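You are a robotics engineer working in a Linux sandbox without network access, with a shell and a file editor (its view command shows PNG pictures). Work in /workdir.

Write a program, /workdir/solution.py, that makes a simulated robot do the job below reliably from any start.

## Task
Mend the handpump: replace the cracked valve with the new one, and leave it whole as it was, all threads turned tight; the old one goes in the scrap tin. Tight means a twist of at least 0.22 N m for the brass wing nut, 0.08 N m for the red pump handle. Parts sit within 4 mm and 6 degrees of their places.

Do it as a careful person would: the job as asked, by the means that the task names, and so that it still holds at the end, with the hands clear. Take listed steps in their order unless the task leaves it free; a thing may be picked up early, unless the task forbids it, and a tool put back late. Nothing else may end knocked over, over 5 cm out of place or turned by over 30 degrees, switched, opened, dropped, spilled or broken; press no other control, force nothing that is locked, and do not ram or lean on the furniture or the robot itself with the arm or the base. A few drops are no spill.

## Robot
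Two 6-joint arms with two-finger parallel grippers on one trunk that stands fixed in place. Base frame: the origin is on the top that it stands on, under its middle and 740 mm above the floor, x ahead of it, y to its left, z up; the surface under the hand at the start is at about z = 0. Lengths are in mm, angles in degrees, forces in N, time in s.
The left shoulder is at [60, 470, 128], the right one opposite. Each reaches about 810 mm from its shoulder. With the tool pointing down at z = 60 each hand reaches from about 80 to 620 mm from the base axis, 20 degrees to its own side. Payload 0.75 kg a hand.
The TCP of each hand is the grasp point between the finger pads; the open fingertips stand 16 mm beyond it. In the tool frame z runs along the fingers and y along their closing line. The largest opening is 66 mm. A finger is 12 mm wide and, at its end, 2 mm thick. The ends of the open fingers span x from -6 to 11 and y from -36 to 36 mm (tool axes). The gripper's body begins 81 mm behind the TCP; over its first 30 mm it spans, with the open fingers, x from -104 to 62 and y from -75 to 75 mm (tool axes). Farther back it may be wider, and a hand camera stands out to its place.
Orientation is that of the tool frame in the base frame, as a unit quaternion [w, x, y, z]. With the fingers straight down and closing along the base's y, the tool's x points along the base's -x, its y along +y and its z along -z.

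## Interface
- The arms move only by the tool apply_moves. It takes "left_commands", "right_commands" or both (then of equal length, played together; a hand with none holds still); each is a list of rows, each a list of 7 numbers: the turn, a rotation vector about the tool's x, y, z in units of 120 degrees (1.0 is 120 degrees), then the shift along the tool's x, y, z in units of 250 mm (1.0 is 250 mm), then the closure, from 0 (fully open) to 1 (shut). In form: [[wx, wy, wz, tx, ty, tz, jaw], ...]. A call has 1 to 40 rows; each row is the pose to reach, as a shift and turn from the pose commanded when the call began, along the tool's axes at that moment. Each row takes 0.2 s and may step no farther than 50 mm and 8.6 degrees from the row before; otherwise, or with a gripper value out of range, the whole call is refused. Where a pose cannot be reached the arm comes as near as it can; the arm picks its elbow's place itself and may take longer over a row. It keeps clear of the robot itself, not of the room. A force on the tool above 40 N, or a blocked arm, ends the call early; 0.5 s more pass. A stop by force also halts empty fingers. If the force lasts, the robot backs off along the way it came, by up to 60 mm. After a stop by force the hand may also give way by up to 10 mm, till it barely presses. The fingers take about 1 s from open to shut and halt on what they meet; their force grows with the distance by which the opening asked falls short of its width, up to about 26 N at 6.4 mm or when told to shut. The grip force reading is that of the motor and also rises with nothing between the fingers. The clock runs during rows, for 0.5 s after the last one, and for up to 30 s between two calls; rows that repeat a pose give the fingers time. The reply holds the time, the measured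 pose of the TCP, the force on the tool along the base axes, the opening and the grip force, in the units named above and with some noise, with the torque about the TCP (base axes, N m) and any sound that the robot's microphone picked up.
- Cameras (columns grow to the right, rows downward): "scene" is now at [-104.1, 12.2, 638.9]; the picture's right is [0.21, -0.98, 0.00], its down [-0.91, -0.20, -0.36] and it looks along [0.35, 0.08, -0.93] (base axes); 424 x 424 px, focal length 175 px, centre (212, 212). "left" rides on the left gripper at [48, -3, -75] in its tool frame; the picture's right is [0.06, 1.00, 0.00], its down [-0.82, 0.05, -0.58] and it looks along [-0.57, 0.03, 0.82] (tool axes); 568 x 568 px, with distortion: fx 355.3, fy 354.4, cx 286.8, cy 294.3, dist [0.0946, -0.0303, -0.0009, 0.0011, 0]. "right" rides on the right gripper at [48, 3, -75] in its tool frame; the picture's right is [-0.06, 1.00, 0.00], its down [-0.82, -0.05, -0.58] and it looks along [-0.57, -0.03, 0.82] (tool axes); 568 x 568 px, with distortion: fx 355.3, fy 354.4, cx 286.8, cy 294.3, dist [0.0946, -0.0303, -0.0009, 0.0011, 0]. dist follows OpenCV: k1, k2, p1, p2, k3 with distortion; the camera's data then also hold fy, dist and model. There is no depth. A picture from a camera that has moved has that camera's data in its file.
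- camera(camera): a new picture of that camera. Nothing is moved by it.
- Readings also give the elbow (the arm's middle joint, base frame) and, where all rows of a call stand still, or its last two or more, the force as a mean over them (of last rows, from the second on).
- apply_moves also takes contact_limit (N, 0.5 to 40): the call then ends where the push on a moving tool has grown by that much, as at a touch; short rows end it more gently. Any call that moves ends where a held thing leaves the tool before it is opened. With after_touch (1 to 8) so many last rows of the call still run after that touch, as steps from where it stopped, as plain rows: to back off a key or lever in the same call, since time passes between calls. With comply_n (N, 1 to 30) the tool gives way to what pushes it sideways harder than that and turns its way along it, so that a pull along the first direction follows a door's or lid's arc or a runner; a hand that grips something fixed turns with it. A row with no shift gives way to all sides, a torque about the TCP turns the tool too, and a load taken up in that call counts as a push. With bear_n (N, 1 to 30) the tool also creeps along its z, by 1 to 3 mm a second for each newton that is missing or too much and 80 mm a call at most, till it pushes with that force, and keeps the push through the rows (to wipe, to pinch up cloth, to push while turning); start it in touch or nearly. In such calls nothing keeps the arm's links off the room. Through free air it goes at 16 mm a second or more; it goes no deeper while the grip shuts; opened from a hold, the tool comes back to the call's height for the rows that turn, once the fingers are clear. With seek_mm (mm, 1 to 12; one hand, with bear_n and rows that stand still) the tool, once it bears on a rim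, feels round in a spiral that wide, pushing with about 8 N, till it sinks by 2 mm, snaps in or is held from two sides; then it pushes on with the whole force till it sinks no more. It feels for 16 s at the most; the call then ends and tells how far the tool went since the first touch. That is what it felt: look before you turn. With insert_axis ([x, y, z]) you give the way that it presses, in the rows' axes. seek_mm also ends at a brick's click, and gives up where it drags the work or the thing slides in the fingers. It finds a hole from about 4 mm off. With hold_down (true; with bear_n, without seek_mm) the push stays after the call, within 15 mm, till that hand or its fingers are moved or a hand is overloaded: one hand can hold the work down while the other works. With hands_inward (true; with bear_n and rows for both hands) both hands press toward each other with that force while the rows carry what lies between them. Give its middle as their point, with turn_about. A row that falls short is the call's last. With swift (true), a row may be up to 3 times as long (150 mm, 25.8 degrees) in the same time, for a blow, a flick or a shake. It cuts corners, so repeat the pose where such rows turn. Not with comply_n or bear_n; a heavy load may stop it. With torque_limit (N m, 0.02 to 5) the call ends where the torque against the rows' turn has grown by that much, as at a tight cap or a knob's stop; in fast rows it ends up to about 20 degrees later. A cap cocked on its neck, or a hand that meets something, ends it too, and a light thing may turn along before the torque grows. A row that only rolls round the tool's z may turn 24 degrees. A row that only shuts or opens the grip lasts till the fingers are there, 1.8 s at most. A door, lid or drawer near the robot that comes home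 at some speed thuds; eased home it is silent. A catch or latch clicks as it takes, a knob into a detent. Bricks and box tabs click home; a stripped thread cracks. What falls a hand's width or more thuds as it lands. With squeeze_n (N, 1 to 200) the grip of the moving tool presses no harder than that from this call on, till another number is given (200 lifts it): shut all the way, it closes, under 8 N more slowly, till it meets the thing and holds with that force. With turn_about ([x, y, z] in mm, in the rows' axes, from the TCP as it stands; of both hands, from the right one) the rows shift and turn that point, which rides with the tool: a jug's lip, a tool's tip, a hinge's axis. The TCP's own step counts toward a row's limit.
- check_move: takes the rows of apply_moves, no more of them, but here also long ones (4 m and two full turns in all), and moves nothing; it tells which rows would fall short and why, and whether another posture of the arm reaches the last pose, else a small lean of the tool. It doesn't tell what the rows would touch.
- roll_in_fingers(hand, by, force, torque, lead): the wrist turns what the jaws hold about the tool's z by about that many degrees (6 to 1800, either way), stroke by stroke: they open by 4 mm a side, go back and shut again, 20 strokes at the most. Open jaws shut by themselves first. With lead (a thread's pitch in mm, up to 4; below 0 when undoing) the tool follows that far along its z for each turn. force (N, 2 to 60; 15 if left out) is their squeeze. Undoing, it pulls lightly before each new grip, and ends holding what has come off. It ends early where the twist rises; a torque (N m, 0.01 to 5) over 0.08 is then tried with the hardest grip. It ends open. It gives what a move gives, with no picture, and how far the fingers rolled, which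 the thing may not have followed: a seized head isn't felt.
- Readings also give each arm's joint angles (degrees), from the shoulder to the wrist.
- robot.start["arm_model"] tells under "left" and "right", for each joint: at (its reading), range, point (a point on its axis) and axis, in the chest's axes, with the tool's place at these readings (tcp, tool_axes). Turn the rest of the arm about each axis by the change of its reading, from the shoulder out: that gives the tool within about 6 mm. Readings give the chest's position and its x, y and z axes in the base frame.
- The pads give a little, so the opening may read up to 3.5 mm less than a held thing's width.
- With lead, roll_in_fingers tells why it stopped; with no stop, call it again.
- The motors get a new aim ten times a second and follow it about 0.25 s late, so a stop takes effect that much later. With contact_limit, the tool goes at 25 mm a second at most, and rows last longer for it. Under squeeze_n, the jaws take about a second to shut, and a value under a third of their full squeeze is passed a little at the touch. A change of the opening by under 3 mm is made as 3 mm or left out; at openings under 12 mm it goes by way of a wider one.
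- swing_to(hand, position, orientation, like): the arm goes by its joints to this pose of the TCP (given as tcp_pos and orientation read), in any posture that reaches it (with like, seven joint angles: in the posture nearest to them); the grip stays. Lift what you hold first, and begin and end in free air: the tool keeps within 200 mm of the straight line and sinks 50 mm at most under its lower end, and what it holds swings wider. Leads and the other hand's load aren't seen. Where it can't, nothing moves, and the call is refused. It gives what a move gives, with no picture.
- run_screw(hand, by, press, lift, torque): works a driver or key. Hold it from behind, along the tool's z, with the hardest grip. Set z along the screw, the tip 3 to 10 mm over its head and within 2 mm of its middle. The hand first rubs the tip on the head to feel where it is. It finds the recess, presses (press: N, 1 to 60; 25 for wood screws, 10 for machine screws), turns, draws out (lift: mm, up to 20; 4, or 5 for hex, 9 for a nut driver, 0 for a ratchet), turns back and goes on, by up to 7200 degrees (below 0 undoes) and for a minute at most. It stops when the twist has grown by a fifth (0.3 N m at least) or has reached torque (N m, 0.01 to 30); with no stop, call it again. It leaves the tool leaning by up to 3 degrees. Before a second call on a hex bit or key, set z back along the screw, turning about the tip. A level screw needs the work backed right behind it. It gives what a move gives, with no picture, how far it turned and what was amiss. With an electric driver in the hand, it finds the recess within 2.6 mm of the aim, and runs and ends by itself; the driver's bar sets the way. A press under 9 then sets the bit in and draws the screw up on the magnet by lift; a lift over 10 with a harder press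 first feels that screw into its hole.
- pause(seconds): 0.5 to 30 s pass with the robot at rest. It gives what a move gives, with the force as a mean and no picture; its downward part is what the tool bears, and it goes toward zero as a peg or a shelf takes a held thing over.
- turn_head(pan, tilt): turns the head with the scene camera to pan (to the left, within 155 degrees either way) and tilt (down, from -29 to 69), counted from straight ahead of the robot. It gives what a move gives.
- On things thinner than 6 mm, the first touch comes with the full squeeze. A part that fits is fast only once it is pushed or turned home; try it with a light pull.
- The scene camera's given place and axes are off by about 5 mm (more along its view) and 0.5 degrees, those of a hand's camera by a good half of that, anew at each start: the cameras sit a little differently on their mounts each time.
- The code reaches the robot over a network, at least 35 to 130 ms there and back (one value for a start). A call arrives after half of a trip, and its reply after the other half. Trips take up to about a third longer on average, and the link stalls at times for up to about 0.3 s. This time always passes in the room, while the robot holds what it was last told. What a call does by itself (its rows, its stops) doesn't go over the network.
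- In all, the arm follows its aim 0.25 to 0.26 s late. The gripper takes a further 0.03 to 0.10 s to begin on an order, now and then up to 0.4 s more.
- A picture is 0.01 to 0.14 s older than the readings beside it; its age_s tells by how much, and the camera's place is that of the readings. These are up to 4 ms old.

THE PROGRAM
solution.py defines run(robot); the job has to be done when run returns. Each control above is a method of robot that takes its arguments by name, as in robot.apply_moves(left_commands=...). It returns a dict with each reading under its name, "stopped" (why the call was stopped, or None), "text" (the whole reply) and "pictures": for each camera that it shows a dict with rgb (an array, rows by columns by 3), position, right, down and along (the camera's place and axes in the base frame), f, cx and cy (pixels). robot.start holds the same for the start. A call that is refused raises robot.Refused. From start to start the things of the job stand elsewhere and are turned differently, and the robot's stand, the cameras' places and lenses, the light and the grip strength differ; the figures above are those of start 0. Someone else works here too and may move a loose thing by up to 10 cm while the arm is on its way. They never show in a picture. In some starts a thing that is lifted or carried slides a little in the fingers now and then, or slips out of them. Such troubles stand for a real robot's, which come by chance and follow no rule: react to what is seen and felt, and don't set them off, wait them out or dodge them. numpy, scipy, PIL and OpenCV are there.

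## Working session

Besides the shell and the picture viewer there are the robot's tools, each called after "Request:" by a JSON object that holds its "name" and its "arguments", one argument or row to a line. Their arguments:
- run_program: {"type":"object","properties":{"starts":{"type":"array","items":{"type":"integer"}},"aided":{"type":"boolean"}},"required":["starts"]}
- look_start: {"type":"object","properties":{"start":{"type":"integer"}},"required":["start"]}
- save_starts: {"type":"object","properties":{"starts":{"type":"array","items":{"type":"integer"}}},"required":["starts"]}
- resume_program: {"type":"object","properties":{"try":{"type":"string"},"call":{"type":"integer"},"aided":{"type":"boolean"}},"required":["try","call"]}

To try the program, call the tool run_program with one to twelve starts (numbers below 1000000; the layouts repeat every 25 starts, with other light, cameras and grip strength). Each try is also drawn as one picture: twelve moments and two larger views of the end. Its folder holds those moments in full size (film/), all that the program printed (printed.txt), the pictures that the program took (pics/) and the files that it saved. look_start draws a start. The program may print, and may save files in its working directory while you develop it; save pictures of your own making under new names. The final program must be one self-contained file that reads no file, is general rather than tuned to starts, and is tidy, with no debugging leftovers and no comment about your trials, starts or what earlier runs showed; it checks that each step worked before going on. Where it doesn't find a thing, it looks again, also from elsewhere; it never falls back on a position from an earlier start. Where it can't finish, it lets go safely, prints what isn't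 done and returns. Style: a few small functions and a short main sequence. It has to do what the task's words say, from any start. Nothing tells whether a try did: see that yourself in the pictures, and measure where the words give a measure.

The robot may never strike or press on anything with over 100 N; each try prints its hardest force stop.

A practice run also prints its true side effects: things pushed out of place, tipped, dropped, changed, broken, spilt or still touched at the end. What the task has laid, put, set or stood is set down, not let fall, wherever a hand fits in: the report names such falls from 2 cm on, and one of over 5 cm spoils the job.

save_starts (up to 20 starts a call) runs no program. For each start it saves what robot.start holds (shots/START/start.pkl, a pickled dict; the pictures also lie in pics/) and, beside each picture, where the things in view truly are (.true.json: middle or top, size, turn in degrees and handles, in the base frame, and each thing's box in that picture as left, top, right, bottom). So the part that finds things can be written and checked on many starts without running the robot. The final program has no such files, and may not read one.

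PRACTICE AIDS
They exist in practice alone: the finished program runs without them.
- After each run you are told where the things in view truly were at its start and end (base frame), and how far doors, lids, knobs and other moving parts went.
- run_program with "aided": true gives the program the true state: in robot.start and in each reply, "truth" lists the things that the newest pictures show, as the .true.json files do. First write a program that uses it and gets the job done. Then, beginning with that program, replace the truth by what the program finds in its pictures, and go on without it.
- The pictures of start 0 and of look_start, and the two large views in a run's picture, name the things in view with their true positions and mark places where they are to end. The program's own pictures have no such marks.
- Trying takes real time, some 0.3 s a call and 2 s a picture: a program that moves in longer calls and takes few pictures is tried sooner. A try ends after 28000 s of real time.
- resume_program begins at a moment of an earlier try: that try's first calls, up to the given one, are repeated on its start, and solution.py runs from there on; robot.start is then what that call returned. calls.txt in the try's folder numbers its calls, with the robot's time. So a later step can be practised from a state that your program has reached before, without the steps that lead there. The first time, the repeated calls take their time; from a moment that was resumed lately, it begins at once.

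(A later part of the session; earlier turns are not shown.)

```bash
cd /workdir; cat src/g_handling* src/b_shapes*
```

```text
# ---------------------------------------------------------------- taking, carrying and setting down

CORNERS = np.vstack([solid.points for solid in HAND + fingers(66)])
SPOTS = [(-10, 165), (20, 210), (-40, 220), (80, 120), (45, -150), (100, -160), (140, -40), (195, -158), (215, -130), (200, -380), (300, -250), (270, -380)]


def comfort(arm, bench, T, opening, dots):
    """How well the hand can stand at T: with room to the dots and the leaflet, and with its wrist near the robot."""
    corners = apply(T, CORNERS)
    if corners[:, 2].min() < -5 or not arm.reaches(T):
        return -99
    elbow, wrist = apply(inv(arm.origin()), arm.chain(arm.posture(T))[1][[2, 4]])
    links = np.vstack([np.linspace(elbow, wrist, 15), np.linspace(wrist, apply(T, -Z * 90), 5)])
    room = min(clearance(T, opening, dots), bench.leaflet.distance(corners), bench.leaflet.distance(links) - 30)
    return min(room, 22) - arm.wrist(T)[0] / 100 if room > -8 else -99


def free_places(bench, part):
    """The poses in which a part can rest for a while elsewhere on the bare top, the nearest first."""
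    dots, spots = bench.dots(part), sorted((np.linalg.norm(spot - part.pose[:2, 3]), spot) for spot in SPOTS)
    poses = [upright([*spot, 0], a) @ rest for way, spot in spots if way > 15 for a in range(0, 360, 30) for rest in part.rests]
    return [T for T in poses if part.bulk.distance(apply(inv(T), dots)) > 15]


def next_grip(arm, bench, part, holds):
    """The hand and hold to grip a part with. Where arm has no room for one of holds yet, also the places to move it to."""
    dots, grips, goals, places, best = bench.dots(part), [(arm, hold) for hold in holds], [], [], (-90,)

    def suits(hand, hold, T):
        against = hold.mark + 3 * (hand is not arm) + 4 * part.missed.count(hold) * (T is part.pose)
        return comfort(hand, bench, T @ hold.pose, part.opening, dots) - against

    for cost in range(0, 48, 12):
        for score, hand, hold in sorted(((suits(*grip, part.pose) - cost, *grip) for grip in grips), key=lambda g: -g[0])[:12]:
            if score > best[0] and hand.may_go(part.pose @ hold.pose):
                best = score, hand, hold, goals
        if best[0] > -cost or best[1:] and part.over_seat(part.pose):
            break
        places = places or free_places(bench, part)
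        goals = [T for T in places if any(suits(*grip, T) > 5 for grip in grips)]
        grips = [(hand, hold) for hand in bench.arms for hold in part.holds + part.spare if any(suits(hand, hold, T) > 5 for T in goals)]
    if not best[1:]:
        find(arm, bench, part)  # a next try should not start from a misjudged pose
        raise Trouble(f"no hand can get at the {part.name}")
    note("take", part.name, best[1].name, best[0], len(best[3]), H(part.pose @ best[2].pose))  # dev
    return best[1:]


def close_on(arm, part, hold, way_in):
    """Go to a hold on a part by this last shift, and grip; tells whether the part is in the fingers."""
    goal = part.pose @ hold.pose
    arm.move(shift(goal, -way_in))
    arm.settle(shift(goal, -way_in), 2)
    arm.move(goal, mm=10)
    arm.settle(goal, 1.8, 3)
    before = gap(goal, arm.here())  # dev
    width = arm.grip(0)
    note("grip", part.name, hold.width, before, S(arm), tru(part.name, part.pose[:3, 3]))  # dev
    if abs(width - hold.width) < hold.play:
        arm.load, arm.held, arm.narrowest = part, inv(arm.here()) @ part.pose, width - hold.play * 1.7
        arm.held[1, 3] = inv(hold.pose)[1, 3]
    else:
        arm.grip(part.opening)
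    return arm.load is part


def let_go(arm):
    part, arm.load = arm.load, None
    part.pose = levelled(arm.here() @ arm.held)
    arm.grip(part.opening)


def pick_up(arm, bench, part, hold):
    """Go over a part and grip it if it is still there; if not, find it. Tells whether the hand holds it."""
    expected = part.pose
    make_way(arm, bench)
    arm.rise()
    arm.grip(part.opening)
    part.missed.append(hold)
    arm.travel(shift(expected @ hold.pose, Z * 30))
    if not see(arm, part):
        find(arm, bench, part)
    elif np.linalg.norm(gap(expected, part.pose)) < 15 and close_on(arm, part, hold, -Z * 15):
        part.missed.clear()
    return arm.load is part


def take(arm, bench, part, holds=None):
    """Grip a part by one of its holds. If need be, first stand it up or move it to where that can be done."""
    for _ in range(12):
        if arm.load is part:
            return
        hand, hold, goals = next_grip(arm, bench, part, holds or part.holds)
        if pick_up(hand, bench, part, hold) and goals:
            put(hand, bench, goals)
            rest(hand)
    raise Trouble(f"the {part.name} could not be gripped")


def bring(arm, T):
    """Carry the held part to pose T, with its foot above the studs on the way."""
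    goal = T @ inv(arm.held)
    arm.travel(goal, max(HIGH, STUD_TOP + 22 + goal[2, 3] - T[2, 3]))
    arm.settle(goal, 2)


def lower(arm, height):
    """Go straight down till the held part is at this height or stands on something; gives the part's pose."""
    start = arm.here()
    way = (start @ arm.held)[2, 3] - height
    for down in np.arange(2, way + 12, 2):
        arm.move(shift(start, -Z * down))
        sunk = start[2, 3] - arm.here()[2, 3]
        note("  down", down, gap(start, arm.here()) @ carry(pose(start[:3, :3])).T, arm.get("force"))  # dev
        if sunk > way or down > sunk + 12 or arm.get("force")[2] > 5:
            break
    arm.move(shift(arm.here(), -Z))
    return arm.here() @ arm.held


def facing(arm, spots, sides):
    """The poses of the held part, upright at these spots, at which the wrist leans toward these sides."""
    x, y, _ = -inv(arm.held)[:3, 2]
    return [upright([*spot, 0][:3], side - np.degrees(np.arctan2(y, x))) for spot in spots for side in sides]


def best_place(arm, bench, places):
    """Of these poses for the held part, the first that leaves ample room, or else the one that leaves most."""
    part, dots = arm.load, bench.dots(arm.load)

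    def score(T):
        room = comfort(arm, bench, T @ inv(arm.held), part.opening, dots), part.bulk.distance(apply(inv(T), dots))
        return min(*room, 12) - tilt(T) / 5

    for T in sorted(places, key=score, reverse=True)[:12]:
        if score(T) > -90 and arm.may_go(T @ inv(arm.held)):
            note("place", part.name, score(T), P(T), H(T @ inv(arm.held)))  # dev
            return T
    raise Trouble(f"there is no place for the {part.name}")


def set_down(arm, bench, place):
    """Set the held part down at a place just under it, and see where it stands."""
    part = arm.load
    arm.move(shift(place, Z * 8) @ inv(arm.held), mm=8)
    lower(arm, place[2, 3] - 2)
    let_go(arm)
    part.pose[2, 3] = place[2, 3]
    arm.move(shift(arm.here(), Z * 30), mm=10)
    if not see(arm, part):
        find(arm, bench, part)


def put(arm, bench, places):
    place = best_place(arm, bench, places)
    bring(arm, shift(place, Z * 20))
    set_down(arm, bench, place)


def put_aside(arm, bench, part, spots, sides):
    take(arm, bench, part)
    put(arm, bench, facing(arm, spots, sides))


def line_up(arm, goal, eye):
    """Hold the held part at goal, as the camera of the arm eye sees it among the pump parts around its seat."""
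    part = arm.load
    for _ in range(4):
        picture, hand = eye.picture(), [arm.hand()]
        eye.learn(picture, part.around, hand + [(arm.here() @ arm.held, part.shape)])
        T = locate(picture, part, arm.here() @ arm.held, (4, 4, 8, 2, 2, 3), hand)
        if T is None:
            raise Trouble(f"the {part.name} cannot be seen in the hand")
        arm.held = inv(arm.here()) @ T
        note("  line_up", gap(goal, T))  # dev
        if np.abs(gap(goal, T) / [1, 1, 1, .6, .6, 1.5]).max() < 1:
            return
        arm.move(goal @ inv(arm.held), mm=5, deg=3)
        arm.settle(goal @ inv(arm.held), .6, 8)
    if np.abs(gap(goal, arm.here() @ arm.held)).max() > 3:
        raise Trouble(f"the {part.name} does not line up")


def insert(arm, seat, mouth, eye):
    """Lower the held part into its seat, whose mouth is at this height; where it catches, try a little beside."""
    part = arm.load
    for aside in ((0, 0), (0, 0), (0, 0), (0, -1), (0, 1), (1, 0), (-1, 0), (0, 0)):
        line_up(arm, shift(seat, [*aside, mouth + 3 - seat[2, 3]]), eye)
        above, reached = arm.here(), lower(arm, seat[2, 3] + .5)
        reached[2, 3] = max(reached[2, 3], seat[2, 3])
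        seen = locate(eye.picture(), part, reached, (2, 2, 3, 2, 2, 2), [arm.hand()])
        note("insert", part.name, aside, P(reached), tru(part.name, reached[:3, 3]))  # dev
        if seen is not None and part.in_seat(seen):
            return
        arm.move(shift(above, Z * 5), mm=5)
    raise Trouble(f"the {part.name} does not go into its seat")


def leave_seated(arm, eye):
    """Let go of the part just fitted, and see that it stays in its seat."""
    part = arm.load
    let_go(arm)
    if not (see(eye, part, [arm.hand()]) and part.in_seat(part.pose)):
        raise Trouble(f"the {part.name} is not in its seat")

# ---------------------------------------------------------------- shapes

class Solid:
    """A convex body: its faces, and its edges with the two faces that meet at each."""

    def __init__(self, points, colour=""):
        hull = ConvexHull(points)
        self.points, self.colour = hull.points[hull.vertices], colour
        self.planes = np.unique(hull.equations.round(4), axis=0)
        i, k = np.nonzero(hull.neighbors > np.arange(len(hull.neighbors))[:, None])
        faces = hull.equations[np.c_[i, hull.neighbors[i, k]]]
        ends = hull.points[hull.simplices[i[:, None], (k[:, None] + [1, 2]) % 3]]
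        flatness = (faces[:, 0, :3] * faces[:, 1, :3]).sum(1)
        edge = flatness < .9999
        self.ends, self.faces, self.sharp = ends[edge], faces[edge], flatness[edge] < .5
        self.dots = np.vstack([np.linspace(a, b, 2 + int(np.linalg.norm(b - a) / 8)) for a, b in self.ends])

    def distance(self, points):
        return (points @ self.planes[:, :3].T + self.planes[:, 3]).max(1).min()

    def hides(self, eye, points):
        height, rate = self.planes @ np.r_[eye, 1] + .3, (points - eye) @ self.planes[:, :3].T
        meet = -height / np.where(rate == 0, 1e-9, rate)
        enter, leave = np.where(rate < 0, meet, 0).max(1), np.where(rate < 0, 1, meet).min(1)
        return np.maximum(enter, 0) < np.minimum(leave, 1)


def ring(r, z, x=0, y=0, slant=0, n=40):
    return [[x, y, z] + rot(Y * slant) @ heading(360 * i / n) * r for i in range(n)]


def drum(r, low, high, colour="", y=0):
    return Solid([p for z in (low, high) for p in ring(r, z, y=y, n=40 if r > 12 else 24)], colour)


def block(x, y, low, high, colour="", r=0.):
    """A box of half sizes x and y, its edges rounded by r."""
    ball = np.array([rot(Z * a) @ rot(-Y * b) @ X for a in (0, 30, 60, 90) for b in (0, 30, 60, 90)])
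    corner = [x - r, y - r, (high - low) / 2 - r] + r * ball
    return Solid(np.vstack([corner * [i, j, k] for i in (-1, 1) for j in (-1, 1) for k in (-1, 1)])
                 + Z * (low + high) / 2, colour)


def placed(T, shape):
    return [Solid(apply(T, solid.points), solid.colour) for solid in shape]


def box(xs, ys, zs):
    return Solid([[x, y, z] for x in xs for y in ys for z in zs])


@lru_cache
def fingers(width):
    sections = ((18, (-3.5, 10.5), (-.5, 4)), (-48, (-26, 26), (4, 27)))
    return [Solid([[x, s * (width / 2 + y), z] for z, xs, ys in sections for x in xs for y in ys]) for s in (-1, 1)]


HAND = [box((-22, 22), (-75, 75), (-105, -74)), box((35, 62), (-20, 20), (-100, -73)),
        box((-104, -40), (-35, 35), (-150, -93)), box((-35, 35), (-30, 30), (-240, -105))]

# Each part has its origin under its middle. The pump's frame has the studs along y and x away from the robot.
STUD, STUD_TOP, BASE_TOP, COLLAR_TOP, PLATE_TOP, HEAD, PITCH = 60, 156.5, 10.7, 40.5, 147, 24, 1.25
BASE = [block(43.75, 84, 0, BASE_TOP, "green", 2.5), Solid(ring(39.7, BASE_TOP) + ring(36.9, COLLAR_TOP), "green"),
        drum(4, BASE_TOP, STUD_TOP, y=STUD), drum(4, BASE_TOP, STUD_TOP, y=-STUD)]
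BENDS = [ring(10.6, z, x, slant=a, n=16) for x, z, a in
         ((-27, 75.2, 90), (-47.6, 75.2, 90), (-59.2, 72.3, 47), (-70.6, 56, 34))]
BARREL = [drum(29, 0, 100, "green")] + [Solid(a + b, "green") for a, b in zip(BENDS, BENDS[1:])]
PLATE = [block(29, 75, 0, 12, "steel")]
HOLES = [drum(5, 11.9, 12, y=y) for y in (STUD, -STUD)]
PISTON = [drum(5, HEAD + 12, 150), drum(9, 150, 163, "red"), block(9, 36, 162.5, 177, "red", 4)]
WING = (8.5, 1.3), (12.3, 1.3), (19.5, 12.3), (19.6, 20.3), (17.4, 22.5), (13.3, 21.9), (8.5, 11.7)
NUT = [drum(9, 0, 12, "brass")] + [Solid([[s * r, y, z] for r, z in WING for y in (-1.7, 1.7)], "brass") for s in (-1, 1)]
KNOB = ring(10.8, 5.2) + ring(10.8, 20.2) + ring(10, 21)
VALVE, OLD_VALVE = [drum(27.8, .9, 5.2, "orange"), Solid(KNOB, "brass")], [drum(27.8, .9, 5.2), Solid(KNOB, "patina")]
TIN = [Solid([p for x in (-48, 48) for y in (-48, 48) for z in (29.5, 30) for p in ring(12, z, x, y, n=16)], "steel")]
LEAFLET = [Solid([[x, y, z] for x, z in ((-96, 0), (50, 265), (96, 0)) for y in (-210, 210)])]
VALVE_SEAT, BARREL_SEAT, PLATE_SEAT, PISTON_SEAT = (upright(Z * z) for z in (30, 35, 135, 51))
BODY = BASE + placed(BARREL_SEAT, BARREL[:1])
SHELL = BODY + placed(PLATE_SEAT, [Solid(PLATE[0].points)])
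PUMP = SHELL + placed(PISTON_SEAT, PISTON) + [drum(9, PLATE_TOP, PLATE_TOP + 12, "brass", y) for y in (STUD, -STUD)]

ROBOT = [drum(52, 0, 45), drum(32, 45, 400), *placed(upright([60, 0, 0]), [drum(95, 0, 90, y=y) for y in (470, -470)])]
```

```bash
cd /workdir; cat src/h_nuts* src/i_job*
```

```text
# ---------------------------------------------------------------- the wing nuts

SIDES = {"left": (2, 95), "right": (-80, 8)}  # between which each hand can turn the nut on its side
TIGHT = .27  # N m beyond what is read while the nut runs free
NEAR = 2.5  # a nut seen with a smaller gap under it may bear on the plate
UP, DOWN = 1, -1


def back(T, by):
    return T @ pose(p=-Z * by)


def before(T):
    """Drawn back from a hold on a nut so far that open fingers pass over its wings."""
    return shift(back(T, 10), Z * 10)


def see_nut(arm, nut):
    """Measure a nut on its stud and the gap between it and the plate; tells whether it is there."""
    picture, stud = arm.picture(), nut.seat[:2, 3]
    T = locate(picture, nut, upright([*stud, nut.pose[2, 3]], yaw(nut.pose)), (.5, .5, 15, 1, 1, 3))
    if T is None or np.linalg.norm(T[:2, 3] - stud) > 5:
        return False
    plate = picture.fit(PLATE_SEAT, PLATE, (1, 1, 1, 2, 2, 1), [(T, NUT), (HOME, BASE), (PISTON_SEAT, PISTON[:1])])[0]
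    nut.pose, nut.gap = upright([*stud, T[2, 3]], yaw(T)), (inv(plate) @ T)[2, 3] - 12
    note("gap", nut.gap)  # dev
    return True


def on_stud(arm, bench, nut):
    """Go and see whether a nut that should be on its stud is there; if not, find it."""
    if not nut.over_seat(nut.pose):
        return False
    make_way(arm, bench)
    arm.rise()
    arm.grip(nut.opening)
    arm.travel(back(tool(nut.seat[:3, 3] + Z * 25, np.mean(SIDES[arm.name]), 48), 42))
    if see_nut(arm, nut):
        return True
    find(arm, bench, nut)
    if nut.over_seat(nut.pose):
        raise Trouble(f"the {nut.name} cannot be made out on its stud")
    return False


def best_side(arm, nut, way):
    """The side from which a nut can be turned farthest. Fingers on the wing tips bite better early than late."""
    first, early = SIDES[arm.name][way == DOWN], 6 * (way == DOWN)
    tips = nut_hold(first - yaw(nut.pose)).width > 30
    late, beyond = 6 if tips else 12, 4 * (tips and way == DOWN and nut.gap < NEAR)
    return first + way * max((way * (yaw(nut.pose) - first) + late) % 90 - late - early, -beyond)


def face_nut(arm, nut, way):
    """Bring the open hand before a nut, ready to turn it this way; gives the side."""
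    for again in range(5):
        side = np.clip(best_side(arm, nut, way), *SIDES[arm.name])
        arm.move(arm.here() if again else before(arm.here()), before(nut.pose @ nut_hold(side - yaw(nut.pose)).pose), deg=8)
        if see_nut(arm, nut) and abs(best_side(arm, nut, way) - side) < 8:
            return best_side(arm, nut, way)
    raise Trouble(f"the {nut.name} is not to be seen on its stud")


def grip_nut(arm, nut, hold):
    return close_on(arm, nut, hold, 10 * (nut.pose @ hold.pose)[:3, 2])


def angle_to(side, T):
    """The turn after which the wrist of a tool at T leans toward this side."""
    return wrap(side + 180 - yaw(T))


def turn_nut(arm, side, step, press=0, **options):
    """Turn the gripped nut along its thread till the wrist leans toward this side."""
    start, stud = arm.here(), arm.load.seat[:3, 3]
    angle = angle_to(side, start)
    angles = np.linspace(0, angle, int(abs(angle) / step) + 2)[1:]
    return arm.follow([shift(turn(start, a, stud), Z * (PITCH * a / 360 - press)) for a in angles], **options)


def comes_off(arm):
    """Pull lightly on the gripped part."""
    start = arm.here()
    for up in (8, 16):
        arm.move(shift(start, Z * up), mm=4)
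        note("pull", up, arm.here()[2, 3] - start[2, 3], S(arm), tru("nut", start[:3, 3]))  # dev
        if arm.here()[2, 3] - start[2, 3] < (up - 5) / 2:
            arm.move(shift(start, -Z), mm=4)
            return False
    return True


def stroke_up(arm, nut, side):
    """Grip a nut from this side and turn it up; tells whether it came off and stays in the hand."""
    if grip_nut(arm, nut, nut_hold(side - yaw(nut.pose))):
        with suppress(Slipped):
            turn_nut(arm, SIDES[arm.name][1], 8)
            if nut.pose[2, 3] > STUD_TOP - 4 and comes_off(arm):
                return True
        note("turned", S(arm))  # dev
        let_go(arm)
    return False


def unscrew(arm, nut):
    """Undo a nut; the hand ends holding it, clear of the handle."""
    for _ in range(60):
        if stroke_up(arm, nut, face_nut(arm, nut, UP)):
            return arm.move(back(turn(arm.here(), -45, nut.seat[:3, 3]), 20), mm=8)
    raise Trouble(f"the {nut.name} does not come off")


def start_nut(arm, bench, nut):
    """Set a nut on its stud and turn it till the thread holds it."""
    first, last = SIDES[arm.name]
    take(arm, bench, nut)
    goal = shift(facing(arm, [nut.seat[:2, 3]], [last - 4])[0], Z * (STUD_TOP + 3))
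    bring(arm, shift(turn(goal, -45, goal[:3, 3]), Z * 10 + 15 * heading(np.mean(SIDES[arm.name]))))
    arm.move(shift(goal, Z * 5) @ inv(arm.held), mm=8)
    for _ in range(5):
        line_up(arm, goal, arm)
        stands = lower(arm, STUD_TOP - 5)
        note("on stud", P(stands), tru("nut", stands[:3, 3]))  # dev
        if stands[2, 3] < STUD_TOP - 1:
            turn_nut(arm, first, 4, press=4)
            if not comes_off(arm):
                return let_go(arm)
        arm.move(shift(arm.here(), Z * 5), shift(goal, Z * 5) @ inv(arm.held), mm=8)
    raise Trouble(f"the {nut.name} does not take the thread")


def twist_down(arm, side):
    """Turn the gripped nut down to this side, near the plate in steps; gives the share of a tight twist that it bore.

    The readings chatter, so a twist counts only if four in a row show it."""
    nut, angle, shares = arm.load, 0, [0, 0, 0, .5]
    with suppress(Slipped):
        if nut.gap < NEAR or turn_nut(arm, side, 8, torque_limit=.15):
            start, end = arm.here(), angle_to(side, arm.here()) - 2
            while min(shares[-4:]) < 1 and (angle > end or shares[-1] >= 1):
                if shares[-1] < 1:
                    angle = max(angle - (1.5 if max(shares[-3:]) > .4 else 6), end)
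                arm.follow([turn(start, angle, nut.seat[:3, 3])])
                twist = arm.get("torque")[2]
                nut.drag += [twist] * (twist < .19)
                shares.append((twist - np.median(nut.drag)) / TIGHT)
                note("  tighten", angle, yaw(arm.here()) - yaw(start), S(arm), tru("nut", start[:3, 3]))  # dev
            arm.move(arm.here())
    return max(min(shares[i:i + 4]) for i in range(len(shares) - 3))


def stroke_down(arm, nut, side):
    """Grip a nut from this side and turn it down; gives the share of a tight twist that it bore.

    A hub that resists slips till the wings meet the fingers, and so stays short of where the wing tips can be gripped.
    For that last bit the left hand has room to turn on farther, and the right one to grip the wings themselves."""
    last = end = SIDES[arm.name][0]
    hold = nut_hold(side - yaw(nut.pose))
    if side - last < 45 and hold.width < 30 and nut.gap < NEAR:
        hold, end = (hold, last - 20) if arm.name == "left" else (wing_hold(side - yaw(nut.pose)), last - 5)
    if not grip_nut(arm, nut, hold):
        return 0
    share = twist_down(arm, end)
    note("turned", share, S(arm))  # dev
    if angle_to(last, arm.here()) > 10:  # here open fingers would meet the handle
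        arm.grip(24)
        arm.move(turn(arm.here(), angle_to(last, arm.here()), nut.seat[:3, 3]))
    let_go(arm)
    return share


def draw_back(arm, nut):
    arm.move(before(arm.here()), back(tool(nut.pose[:3, 3] + Z * 22, np.mean(SIDES[arm.name]), 48), 22))


def screw_down(arm, nut, gap):
    """Turn a nut till it is tight or only this gap is left; gives the strokes taken, or 0 if the fingers keep slipping."""
    hard = 0
    for strokes in range(1, 60):
        side = face_nut(arm, nut, DOWN)
        share = 1 if nut.gap < gap else stroke_down(arm, nut, side)
        hard += share > .5
        if hard > 6 or share >= 1 and nut.gap < NEAR:
            draw_back(arm, nut)
            return strokes * (share >= 1 and nut.gap < NEAR)
    raise Trouble(f"the {nut.name} does not go down")

# ---------------------------------------------------------------- the job

# Where things are put aside, and the sides that the wrist may lean toward there.
NUT_PLACES = {"left": ([(x, y) for y in (135, 165, 200, 240) for x in (0, -30, 35, -65, -100)], range(0, 101, 20)),
              "right": ([(300, -250), (320, -150), (330, -470)], (-90, -70))}
PISTON_PLACES = [(270, -380), (330, -320)], (-65,)
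BARREL_PLACES = [(45, -150), (60, -170), (100, -160)], (20, 10, 0, 40)
BETWEEN_HANDS = [(195, -158), (215, -130)], (145, 135)


def remove_nut(arm, bench):
    nut = bench.nuts[arm.name]
    if on_stud(arm, bench, nut):
        unscrew(arm, nut)
    put_aside(arm, bench, nut, *NUT_PLACES[arm.name])


def scrap(arm, bench):
    """Set the cracked valve down in the tin."""
    valve, tin = bench.old, bench.tin
    for _ in range(5):
        if not arm.load and np.all(np.abs((inv(tin.pose) @ valve.pose)[:3, 3]) < [35, 35, 25]):
            return
        take(arm, bench, valve, knob_holds(42))
        expected = tin.pose[:3, 3]
        place = best_place(arm, bench, facing(arm, [(*expected[:2], 4)], range(-90, 41, 10)))
        bring(arm, shift(place, Z * 70))
        if not see(arm, tin, [(arm.here() @ arm.held, VALVE)]):
            find(arm, bench, tin)
        elif np.linalg.norm(tin.pose[:3, 3] - expected) < 15:
            set_down(arm, bench, place)
    raise Trouble("the cracked valve does not get into the tin")


def fit_valve(arm, bench):
    take(arm, bench, bench.new)
    seat = facing(arm, [VALVE_SEAT[:3, 3]], [0])[0]
    bring(arm, shift(seat, Z * 25))
    insert(arm, seat, COLLAR_TOP, arm)
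    leave_seated(arm, arm)


def fit_barrel(arm, bench, eye):
    take(arm, bench, bench.barrel)
    bring(arm, shift(BARREL_SEAT, Z * 20))
    eye.travel(eye.view(Z * 45, -60, 25, 230))
    insert(arm, BARREL_SEAT, COLLAR_TOP, eye)
    leave_seated(arm, eye)


def fit_piston(arm, bench, eye):
    """Lower the piston into the barrel. The plate rides on its head till it lies on the barrel, over the studs."""
    take(arm, bench, bench.piston)
    hover = facing(arm, [Z * (STUD_TOP + 12)], [-65])[0]
    bring(arm, hover)
    eye.travel(eye.view(Z * 165, 70, 15, 250))
    piston, held = arm.load, arm.held
    arm.load, arm.held = bench.plate, held @ upright(Z * HEAD, -yaw(hover))
    try:
        insert(arm, PLATE_SEAT, STUD_TOP + 3, eye)
    finally:
        arm.load, arm.held = piston, held
    lower(arm, PISTON_SEAT[2, 3])
    leave_seated(arm, eye)


def square_handle(arm, bench):
    """Turn the handle back over the studs. It swivels freely, so the shutting fingers do the last of that."""
    piston, hold = bench.piston, handle_hold(90)
    arm.rise()
    arm.grip(piston.opening)
    for _ in range(4):
        arm.travel(shift(PISTON_SEAT @ hold.pose, Z * 30))
        if see(arm, piston) and abs(wrap(yaw(piston.pose), 180)) < 2.5:
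            return
        spun = np.clip(wrap(yaw(piston.pose) + 48, 180) - 28, -100, 0)
        piston.pose = turn(PISTON_SEAT, spun, Z)
        arm.move(shift(piston.pose @ hold.pose, Z * 30))
        if close_on(arm, piston, hold, -Z * 15):
            arm.move(*(turn(arm.here(), -spun * k, Z) for k in (.25, .5, .75, 1)))
            let_go(arm)
    raise Trouble("the handle does not stay straight")


def remove_piston(arm, bench, other):
    if bench.piston.over_seat(bench.piston.pose):
        make_way(other, bench)
        square_handle(other, bench)
    put_aside(arm, bench, bench.piston, *PISTON_PLACES)


def fit_nut(arm, bench, gap=-np.inf):
    """Screw a nut on till it is tight or only this gap is left: one that is tightened alone tips the plate."""
    nut = bench.nuts[arm.name]
    if not on_stud(arm, bench, nut):
        start_nut(arm, bench, nut)
    return screw_down(arm, nut, gap)


def ease_nut(arm, bench):
    nut = bench.nuts[arm.name]
    if on_stud(arm, bench, nut):
        for _ in range(2):
            stroke_up(arm, nut, face_nut(arm, nut, UP))
        draw_back(arm, nut)


def tighten(arm, bench, other):
    """Tighten the nuts in turn till one is found tight already. Where the fingers keep slipping, ease the other nut."""
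    other_tight = False
    for _ in range(12):
        strokes = fit_nut(arm, bench)
        note("STEP", arm.name, "strokes", strokes)  # dev
        if strokes == 1 and other_tight:
            return
        other_tight = strokes > 0
        if other_tight:
            arm, other = other, arm
        else:
            ease_nut(other, bench)
    raise Trouble("the wing nuts do not come tight")


def plan(left, right, bench):
    """The steps of the job: what each is called, its function, its arm and the function's other arguments."""
    return [("take off the left wing nut", remove_nut, left),
            ("take off the right wing nut", remove_nut, right),
            ("lift out the piston and the plate", remove_piston, right, left),
            ("lift off the barrel", put_aside, left, bench.barrel, *BARREL_PLACES),
            ("take out the cracked valve", put_aside, left, bench.old, *BETWEEN_HANDS),
            ("put the cracked valve in the tin", scrap, right),
            ("fit the new valve", fit_valve, left),
            ("fit the barrel", fit_barrel, left, right),
            ("fit the piston and the plate", fit_piston, right, left),
            ("turn the handle clear of the studs", square_handle, left),
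            ("screw on the left wing nut", fit_nut, left, .75),
            ("screw on the right wing nut and tighten both", tighten, right, left),
            ("leave the handle as it was", square_handle, left)]


def empty_hands(bench):
    """After a trouble: find what has slipped, leave what is fast, and set down what is loose."""
    for arm in bench.arms:
        part = arm.load
        if part:
            make_way(arm, bench)
            if arm.has_lost():
                let_go(arm)
                find(arm, bench, part)
            elif comes_off(arm):
                put(arm, bench, free_places(bench, part))
            else:
                let_go(arm)


def persist(bench, step, arm, *arguments):
    """Do a step; after a trouble, take it up again from how things stand."""
    for tries_left in range(5, -1, -1):
        try:
            empty_hands(bench)
            make_way(arm, bench)
            return step(arm, bench, *arguments)
        except Trouble as trouble:
            note("TROUBLE", trouble, S(arm))  # dev
            if not tries_left:
                raise


def run(robot):
    arms, bench, to_do = (Arm(robot, "left"), Arm(robot, "right")), None, [("mend the pump",)]
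    try:
        bench = survey(*arms)
        to_do = plan(*arms, bench)
        while to_do:
            checkpoint(str(13 - len(to_do)), *arms, bench)  # dev
            persist(bench, *to_do[0][1:])
            to_do.pop(0)
    except (Trouble, robot.Refused) as trouble:
        print(f"Stopped: {trouble}. Not done: {', '.join(step[0] for step in to_do)}.")
        note("GAVE UP", traceback.format_exc())  # dev
        with suppress(Trouble, robot.Refused):
            bench and empty_hands(bench)
    for arm in sorted(arms, key=lambda arm: -arm.here()[2, 3]):
        with suppress(Trouble, robot.Refused):
            rest(arm)
```

```bash
cd /workdir; cat src/z_dev.py x5.py build.py ed.py dry.py dr t_plan.py
```

```text
# ---------------------------------------------------------------- dev harness
import pickle,time,traceback
np.set_printoptions(precision=2,suppress=True,linewidth=200)
LOG=[None];NOW={'t':0,'n':0,'truth':[],'pic':0}
def note(*a):
    if LOG[0] is None: LOG[0]=open('log.txt','w')
    print('%6.1f c%d'%(NOW['t'],NOW['n']),*[('%.2f'%x if isinstance(x,float) else x) for x in a],file=LOG[0],flush=True)
def tru(name,near=None):
    name=name.split()[-1];c=[t for t in NOW['truth'] if name in t['name']]
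    if not c: return None
    pos=lambda t:np.array(t.get('centre') or t['top'])-[130,80,0]
    t=min(c,key=lambda t:np.linalg.norm(pos(t)[:2]-np.array(near)[:2])) if near is not None else c[0]
    return 'TRUE[%s %s yaw %s tilt %s z %s]'%(name,pos(t).astype(int).tolist(),t.get('yaw'),t.get('tilt'),t.get('foot_top_z'))
def P(T): return '(%s yaw %.1f tilt %.1f)'%(T[:3,3].round(1),yaw(T),tilt(T))
def H(T):
    z=-T[:3,2];return 'p%s side %.0f lean %.0f'%(T[:3,3].round(1),np.degrees(np.arctan2(z[1],z[0])),np.degrees(np.arccos(z[2])))
def S(A):
    T=A.here();z=-T[:3,2]
    return 'p%s side %.0f lean %.0f F%s M%s w%s/%s'%(T[:3,3].round(1),np.degrees(np.arctan2(z[1],z[0])),np.degrees(np.arccos(z[2])),A.get('force'),A.get('torque'),A.get('grip_width'),A.get('gripper_force'))
class Proxy:
    def __init__(s,robot): s.r=robot;s.start=robot.start;s.Refused=robot.Refused
    def __getattr__(s,name):
        def call(**k):
            r=getattr(s.r,name)(**k);NOW['n']+=1;NOW['t']=r.get('t',NOW['t']);NOW['truth']=r.get('truth') or NOW['truth']
            for key in r:
                if 'sound' in key or 'heard' in key: note('SOUND',key,r[key])
            if NOW['t']>3400: raise TimeoutError('dev time cap')
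            if name=='camera': NOW['data']=r['pictures'][k['camera']]
            return r
        return call
_picture=Arm.picture
def picture(s):
    p=_picture(s);NOW['pic']+=1
    d=dict(data=NOW['data'],place=p.place,tool=s.here(),width=s.get('grip_width'),gains=s.gains,truth=NOW['truth'],q=s.joints(),name=s.name)
    pickle.dump(d,open('p%03d.pkl'%NOW['pic'],'wb'));note('PIC',NOW['pic'],s.name);return p
Arm.picture=picture
_follow=Arm.follow;PATHS=[]
def follow(s,path,*a,**k):
    r=_follow(s,path,*a,**k);PATHS.append((s.name,NOW['n'],s.get('grip_width'),np.array(path),s.here(),s.joints(),s.get('force'),s.solve(s.command,s.joints()),s.way.copy(),s.weight(s.joints()),r));return r
Arm.follow=follow
def _module():
    import sys,types
    if __name__!='prog':
        m=types.ModuleType('prog');m.__dict__.update(globals());sys.modules['prog']=m
        for c in(Arm,Part,Bench,Solid,Picture,Hold): c.__module__='prog'
Arm.__getstate__=lambda a:{k:v for k,v in a.__dict__.items() if k!='robot'}
def checkpoint(tag,*state):
    note('CHECKPOINT',tag);_module()
    try: pickle.dump(PATHS,open("paths.pk","wb"));pickle.dump(state,open('ck_%s.pk'%tag,'wb'))
    except Exception: note(traceback.format_exc())
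def restore(robot,run,start,tag):
    _module();out=pickle.load(open('/workdir/runs/%03d_start%d/ck_%s.pk'%(run,start,tag),'rb'))
    left,right,old=out;bench=old
    for a in(left,right): a.robot=robot
    Arm.reply=robot.start if robot else pickle.load(open('/workdir/shots/0/start.pkl','rb'))
    return left,right,bench
_run=run
def run(robot):
    t0=time.time()
    try: _run(Proxy(robot))
    except Exception: note(traceback.format_exc());print(traceback.format_exc().strip().split('\n')[-1][:150])
    pickle.dump(PATHS,open('paths.pk','wb'));note('END real',time.time()-t0);print('t',NOW['t'])
import os
START=int(os.getcwd().split('start')[1].split('_')[0]) if 'start' in os.getcwd() else 0
import sys,glob
final='final' in sys.argv
files=sorted(glob.glob('/workdir/src/[a-y]_*.py'))
text=''.join(open(f).read() for f in files)
if final: text='\n'.join(l for l in text.split('\n') if not l.endswith('# dev')).rstrip()+'\n'
else:
    for x in sys.argv[1:]: text+='\n'+open('/workdir/'+x).read()
    text+='\n'+open('/workdir/src/z_dev.py').read()
open('/workdir/solution.py','w').write(text)
if not final: open('/workdir/prog.py','w').write(text)
compile(text,'solution.py','exec');print(len(text.split('\n')),'lines')
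def sub(f,a,b,n=1):
    f='/workdir/src/'+[x for x in __import__('os').listdir('/workdir/src') if x.startswith(f)][0]
    s=open(f).read();assert s.count(a)>=1,(f,a);assert n==0 or s.count(a)==1,('many',a);open(f,'w').write(s.replace(a,b))
# kinematic dry run of prog.run over layouts: python3 dry.py starts... 
import re,sys,inspect,collections
from pl import *
import prog
S0=dict(s=0,bench=None,want=0,worst={},move={})
def quat(R):
    v=np.radians(rotvec(R));a=np.linalg.norm(v);return [np.cos(a/2),*(v/a*np.sin(a/2))]
def where():
    n=[f.function for f in inspect.stack(0)][::-1];n=[x for x in n if x not in('<module>','run','send','follow','move','where','audit','main','settle','<genexpr>','<lambda>','call')];return '/'.join(n[-3:])
def audit(arm,G,q):
    T=inv(arm.origin())@G;s=S0['s'];Pn,r,n0=body(arm.name,T,arm.get('grip_width'),q);b=S0['bench'];d={}
    own=Pn[:n0];extra=apply(T@arm.held,np.vstack([x.dots for x in arm.load.shape])[::5]) if arm.load else np.zeros((0,3))
    if arm.load and arm.load.name=='piston': extra=np.vstack([extra,apply(T@arm.held@upright(Z*24,-25),PLATE[0].dots)])
    A=np.vstack([Pn,extra]);R=np.r_[r,np.zeros(len(extra))]
    d['leaf']=(sbox(apply(LEAF[s],A),[0,-210,0],[40,210,303])-R).min()
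    for k in('mast','ring'): d[k]=(OB[k](A)-R).min()
    d['bases']=min(scyl(np.vstack([own,extra]),-70,y,90,0,90).min() for y in(390,-550))
    free=arm.load is not None and np.hypot(*((T@arm.held)[:2,3]-(arm.load.seat if arm.load.seat is not None else HOME)[:2,3]))>3
    B=A if free else Pn;RB=R if free else r
    if not(S0.get('nutwork')): d['studs']=(OB['studs'](B)-RB).min()
    d['base']=(OB['base'](B)-RB).min()
    for p in (b.parts if b else []):
        if p is arm.load or (p.name=='piston' and any(a.load is b.plate for a in S0['arms'])) or p is S0.get('target') or p.pose is None or any(a.load is p for a in S0['arms']): continue
        Q=apply(inv(p.pose),B);near=np.linalg.norm(Q[:,:2],axis=1)<160
        if near.any(): d[p.name]=min(((Q[near]@so.planes[:,:3].T+so.planes[:,3]).max(1)-RB[near]).min() for so in p.shape)
    for a in S0['arms']:
        if a is not arm:
            o,ro,_=body(a.name,a.here(),66,a.joints());from scipy.spatial import cKDTree
            dd,i=cKDTree(o[::3]).query(Pn[::3]);d['other']=(dd-ro[::3][i]-r[::3]).min()
    d['limit']=np.minimum(q-LIM[:,0],LIM[:,1]-q).min()*3+5
    k=min(d,key=d.get);tag=arm.name[0]+' '+where()+' '+(arm.load.name if arm.load else S0['target'].name if S0.get('target') else '')
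    if d[k]<S0['worst'].get((tag,k),(LIMIT,))[0]: S0['worst'][tag,k]=(d[k],s,T[:3,3].round().astype(int).tolist(),np.round(q).astype(int).tolist() if k=='limit' else '')
def send(arm,poses,**o):
    q=arm.joints();n=arm.name+'_';Arm.reply=dict(Arm.reply)
    for i,G in enumerate(poses):
        g=gap(arm.command,G);assert np.linalg.norm(g[:3])<8.6 and np.linalg.norm(g[3:])<50
        arm.command=G;q=arm.solve(G,q);S0['rows']+=1
        if np.abs(gap(G,arm.chain(q)[2])).max()>1: S0.get('un')==where() or S0.update(un=where()) or print('unreachable',S0['s'],where(),(G[:3,3]-O).round())
        if np.linalg.norm(g)>1.5: audit(arm,G,q)
    arm.reply[n+'tcp_pos']=G[:3,3];arm.reply[n+'orientation']=quat(G[:3,:3]);arm.reply[n+'joint angles']=np.insert(q,2,0)
    arm.reply[n+'grip_width']=S0['want'] if arm.jaw==1 and not arm.load else arm.get('grip_width') if arm.jaw==1 else 66*(1-arm.jaw)
Arm.send=send;Arm.may_go=Arm.reaches;Arm.SOFT=np.zeros(6)
def fol(arm,path,**o):
    q=arm.joints();poses=[arm.command]
    for T in path:
        q=arm.aim(T,q);q[0]=min(q[0],arm.WAIST+1);poses+=between(poses[-1],arm.chain(q)[2],45,8.5)
    send(arm,poses[1:])
Arm.follow=fol;Arm.settle=lambda *a,**k:None
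class Pic:
    def shows(s,T,p,o=()): return 1
    def has(s,c,T,p):
        p=apply(T,p)+Z*2;return 1.*((OB['ring'](p)>0)&(sbox(apply(pose(rot(Y*29))@LEAF[S0['s']],p),[0,-210,-9],[250,210,303])>0))
Arm.picture=lambda a:Pic();Arm.learn=lambda *a,**k:True
def patch(name,f): setattr(prog,name,f)
_init=Arm.__init__
def init(a,*x): _init(a,*x);a.pump=pose(p=O);S0['arms'].append(a)
Rb.Refused=ZeroDivisionError
Arm.__init__=init
_b=Bench.__init__
def binit(b,*x): _b(b,*x);S0['bench']=b
_chart=prog.chart
def chart(b,ps):
    if S0['s'] in(0,10,13,2,21,3,5,9):
        import dv;ps=[dv.pic(30,S0['s'],n) for n in [*range(9,15),*range(21,26)]]
    _chart(b,ps);c=b.leaflet.points;true=apply(inv(LEAF[S0['s']]),[[0,-210,0],[0,210,0]])
    if 'LF' in prog.os.environ: print(S0['s'],[(c[np.linalg.norm(c-t,axis=1).argmin()]-t)[:2].round().tolist() for t in true],len(b.clutter))
patch('chart',chart)
Bench.__init__=binit
patch('find_pump',lambda a:a.look([160,60,130]-O,50,10,380))
def spot(p,bench,part):
    L=LAY[S0['s']]
    if part.name=='new valve' and part.pose is part.seat: part.pose=upright([*S0['move'].get('valve',L['valve'][0]),0]-O)
    if part.name=='scrap tin' and part.pose is part.seat: t=L['tin'] or LAY[0]['tin'];part.pose=upright([*t[0],0]-O,t[1])
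    return True
patch('recognise',spot)
def see_nut(arm,nut):
    nut.pose=upright([*nut.seat[:2,3],nut.pose[2,3]],yaw(nut.pose));nut.gap=nut.pose[2,3]-147;return True
patch('see_nut',see_nut)
patch('locate',lambda p,part,T,*a,**k:T.copy())
patch('comes_off',lambda arm:(arm.here()@arm.held)[2,3]>154.5)
_c=prog.close_on
def close_on(arm,part,hold,*a):
    S0['want']=hold.width;r=_c(arm,part,hold,*a)
    if part.name=='piston': arm.held=min((inv(handle_hold(s).pose) for s in(90,-90)),key=lambda h:np.linalg.norm(gap(h,arm.held)))
    return r
patch('close_on',close_on)
def wrapf(name,key,val):
    f=getattr(prog,name,None)
    def call(*a,**k):
        old=S0.get(key);S0[key]=val(a)
        try: return f(*a,**k)
        finally: S0[key]=old
    if f: patch(name,call)
wrapf('take','target',lambda a:a[2]);wrapf('set_down','target',lambda a:a[0].load);wrapf('square_handle','target',lambda a:a[1].piston)
for n in('remove_nut','fit_nut'): wrapf(n,'nutwork',lambda a:1);wrapf(n,'target',lambda a:a[1].nuts[a[0].name])
def lower(arm,most):
    T=arm.here()@arm.held;s=arm.load.seat;floor=(154.4 if 'nut' in arm.load.name else s[2,3]) if np.hypot(*(T[:2,3]-s[:2,3]))<5 else 0
    arm.move(shift(arm.here(),Z*(floor-T[2,3])));return arm.here()@arm.held
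patch('lower',lower);patch('checkpoint',lambda *a:None)
def twist_down(arm,side):
    if arm.load.pose[2,3]<147.1: return 1
    turn_nut(arm,side,8);return 1*((arm.here()@arm.held)[2,3]<147.1)
patch('twist_down',twist_down)
LIMIT=int(prog.os.environ.get("LIM",12))
if 'V' in prog.os.environ: patch('note',lambda *a:print(S0['s'],*[('%.0f'%x if isinstance(x,float) else x) for x in a]) if a[0] in('take','place','TROUBLE') and re.search(prog.os.environ['V'],str(a[1])) else None)
if __name__=='__main__':
    for s in map(int,sys.argv[1:]):
        S0.update(s=s,bench=None,arms=[],rows=0,back=0);prog.START=s if 'K' in prog.os.environ else 99
        try: prog._run(Rb);print(s,'rows',S0['rows'])
        except Trouble as t: print(s,'TROUBLE',t,[f.name for f in traceback.extract_tb(t.__traceback__)][-4:],[S(a) for a in S0['arms']])
    for (tag,k),v in S0['worst'].items(): print(tag,'|',k,'%.0f'%v[0],'s%d'%v[1],*v[2:])
#!/bin/bash
# dr "starts A" "starts B"
(timeout 560 python3 dry.py $1 > v/tp1.txt 2>&1 & timeout 560 python3 dry.py $2 > v/tp2.txt 2>&1 ; wait; cat v/tp1.txt v/tp2.txt | grep -v "take.*nut\|take barrel\|take cracked valve left\|nut | piston\|scrap tin -\?0 \|valve | base -3" | sed -E 's/ yaw [-0-9.]+ tilt [0-9.]+//; s/p\[[^]]*\]//; s/ +/ /g; s/ wing//' | cut -c1-110| awk '{ if ($1==p && $1+0==$1) printf "; %s", $0; else printf "\n%s", $0; p=$1}' | sed -E 's/; [0-9]+ /; /g; s/place //g; s/ [04]\.\]\)//g; s/side //g; s/lean //g; s/\(\[ ?/@/g; s/cracked valve/old/g; s/new valve/new/g; s/\. /,/g' | cut -c1-330)
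# planner on displaced / fallen parts (kinematic)
import sys,time
from dry import *
rng=np.random.default_rng(int(sys.argv[2]));what=sys.argv[1];N=int(sys.argv[3])
log=[];patch('note',lambda *a:log.append('%s%s:%.0f'%(a[2][0],'>' if a[4] else '!',a[3])+'(%s)'%re.sub(r'p\[.*\] side | lean','',a[5])) if a[0]=='take' else log.append('@%s t%s(%s)'%(re.sub(r'\. +',',',a[3][2:].split(']')[0].strip())[:-3],a[3].split('tilt ')[1][:-3],re.sub(r'p\[.*\] side | lean','',a[4]))) if a[0]=='place' else None)
for i in range(N):
    s=int(rng.integers(25));S0.update(s=s,bench=None,arms=[],rows=0)
    L,R=Arm(Rb,'left'),Arm(Rb,'right');b=prog.survey(L,R)
    b.nuts['left'].pose=upright([40,135,0],100);b.nuts['right'].pose=upright([300,-250,0],-90);b.piston.pose=upright([270,-380,0],25);b.old.pose=b.tin.pose
    b.barrel.pose=upright([45,-150,0],-35)
    part,arm={'barrel':(b.barrel,L),'valve':(b.new,L),'nutL':(b.nuts['left'],L),'nutR':(b.nuts['right'],R),'piston':(b.piston,R)}[what.rstrip('_')]
    home=part.pose
    while True:
        rest=part.rests[1+int(rng.integers(len(part.rests)-1))] if what[-1]=='_' else HOME
        T=upright(home[:3,3]+heading(rng.uniform(0,360))*rng.uniform(40,100),rng.uniform(0,360) if what[-1]=='_' else yaw(home)+rng.uniform(-30,30))@rest
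        if part.bulk.distance(apply(inv(T),b.dots(part)))>8 and b.leaflet.distance(apply(T,part.bulk.dots))>5 and min(x.distance(T[None,:3,3]+Z*5) for x in [*placed(pose(p=-O),ROBOT),*BASE,*placed(b.tin.pose,[b.tin.bulk])])>10: break
    part.pose=T;log.clear();t=time.time()
    try: prog.take(arm,b,part);r='ok'
    except Trouble as e: r='FAIL '+str(e)[:22]
    print(s,T[:2,3].astype(int),'t%.0f'%tilt(T),'%4.0f'%np.degrees(np.arctan2(T[1,2],T[0,2])) if what[-1]=='_' else '',r,'%.0fs'%(time.time()-t),' '.join(log)[:150])
for (tag,k),v in S0['worst'].items():
    if v[0]<3 and 'look_out' not in tag: print(tag,'|',k,'%.0f'%v[0],'s%d'%v[1],*v[2:])
```

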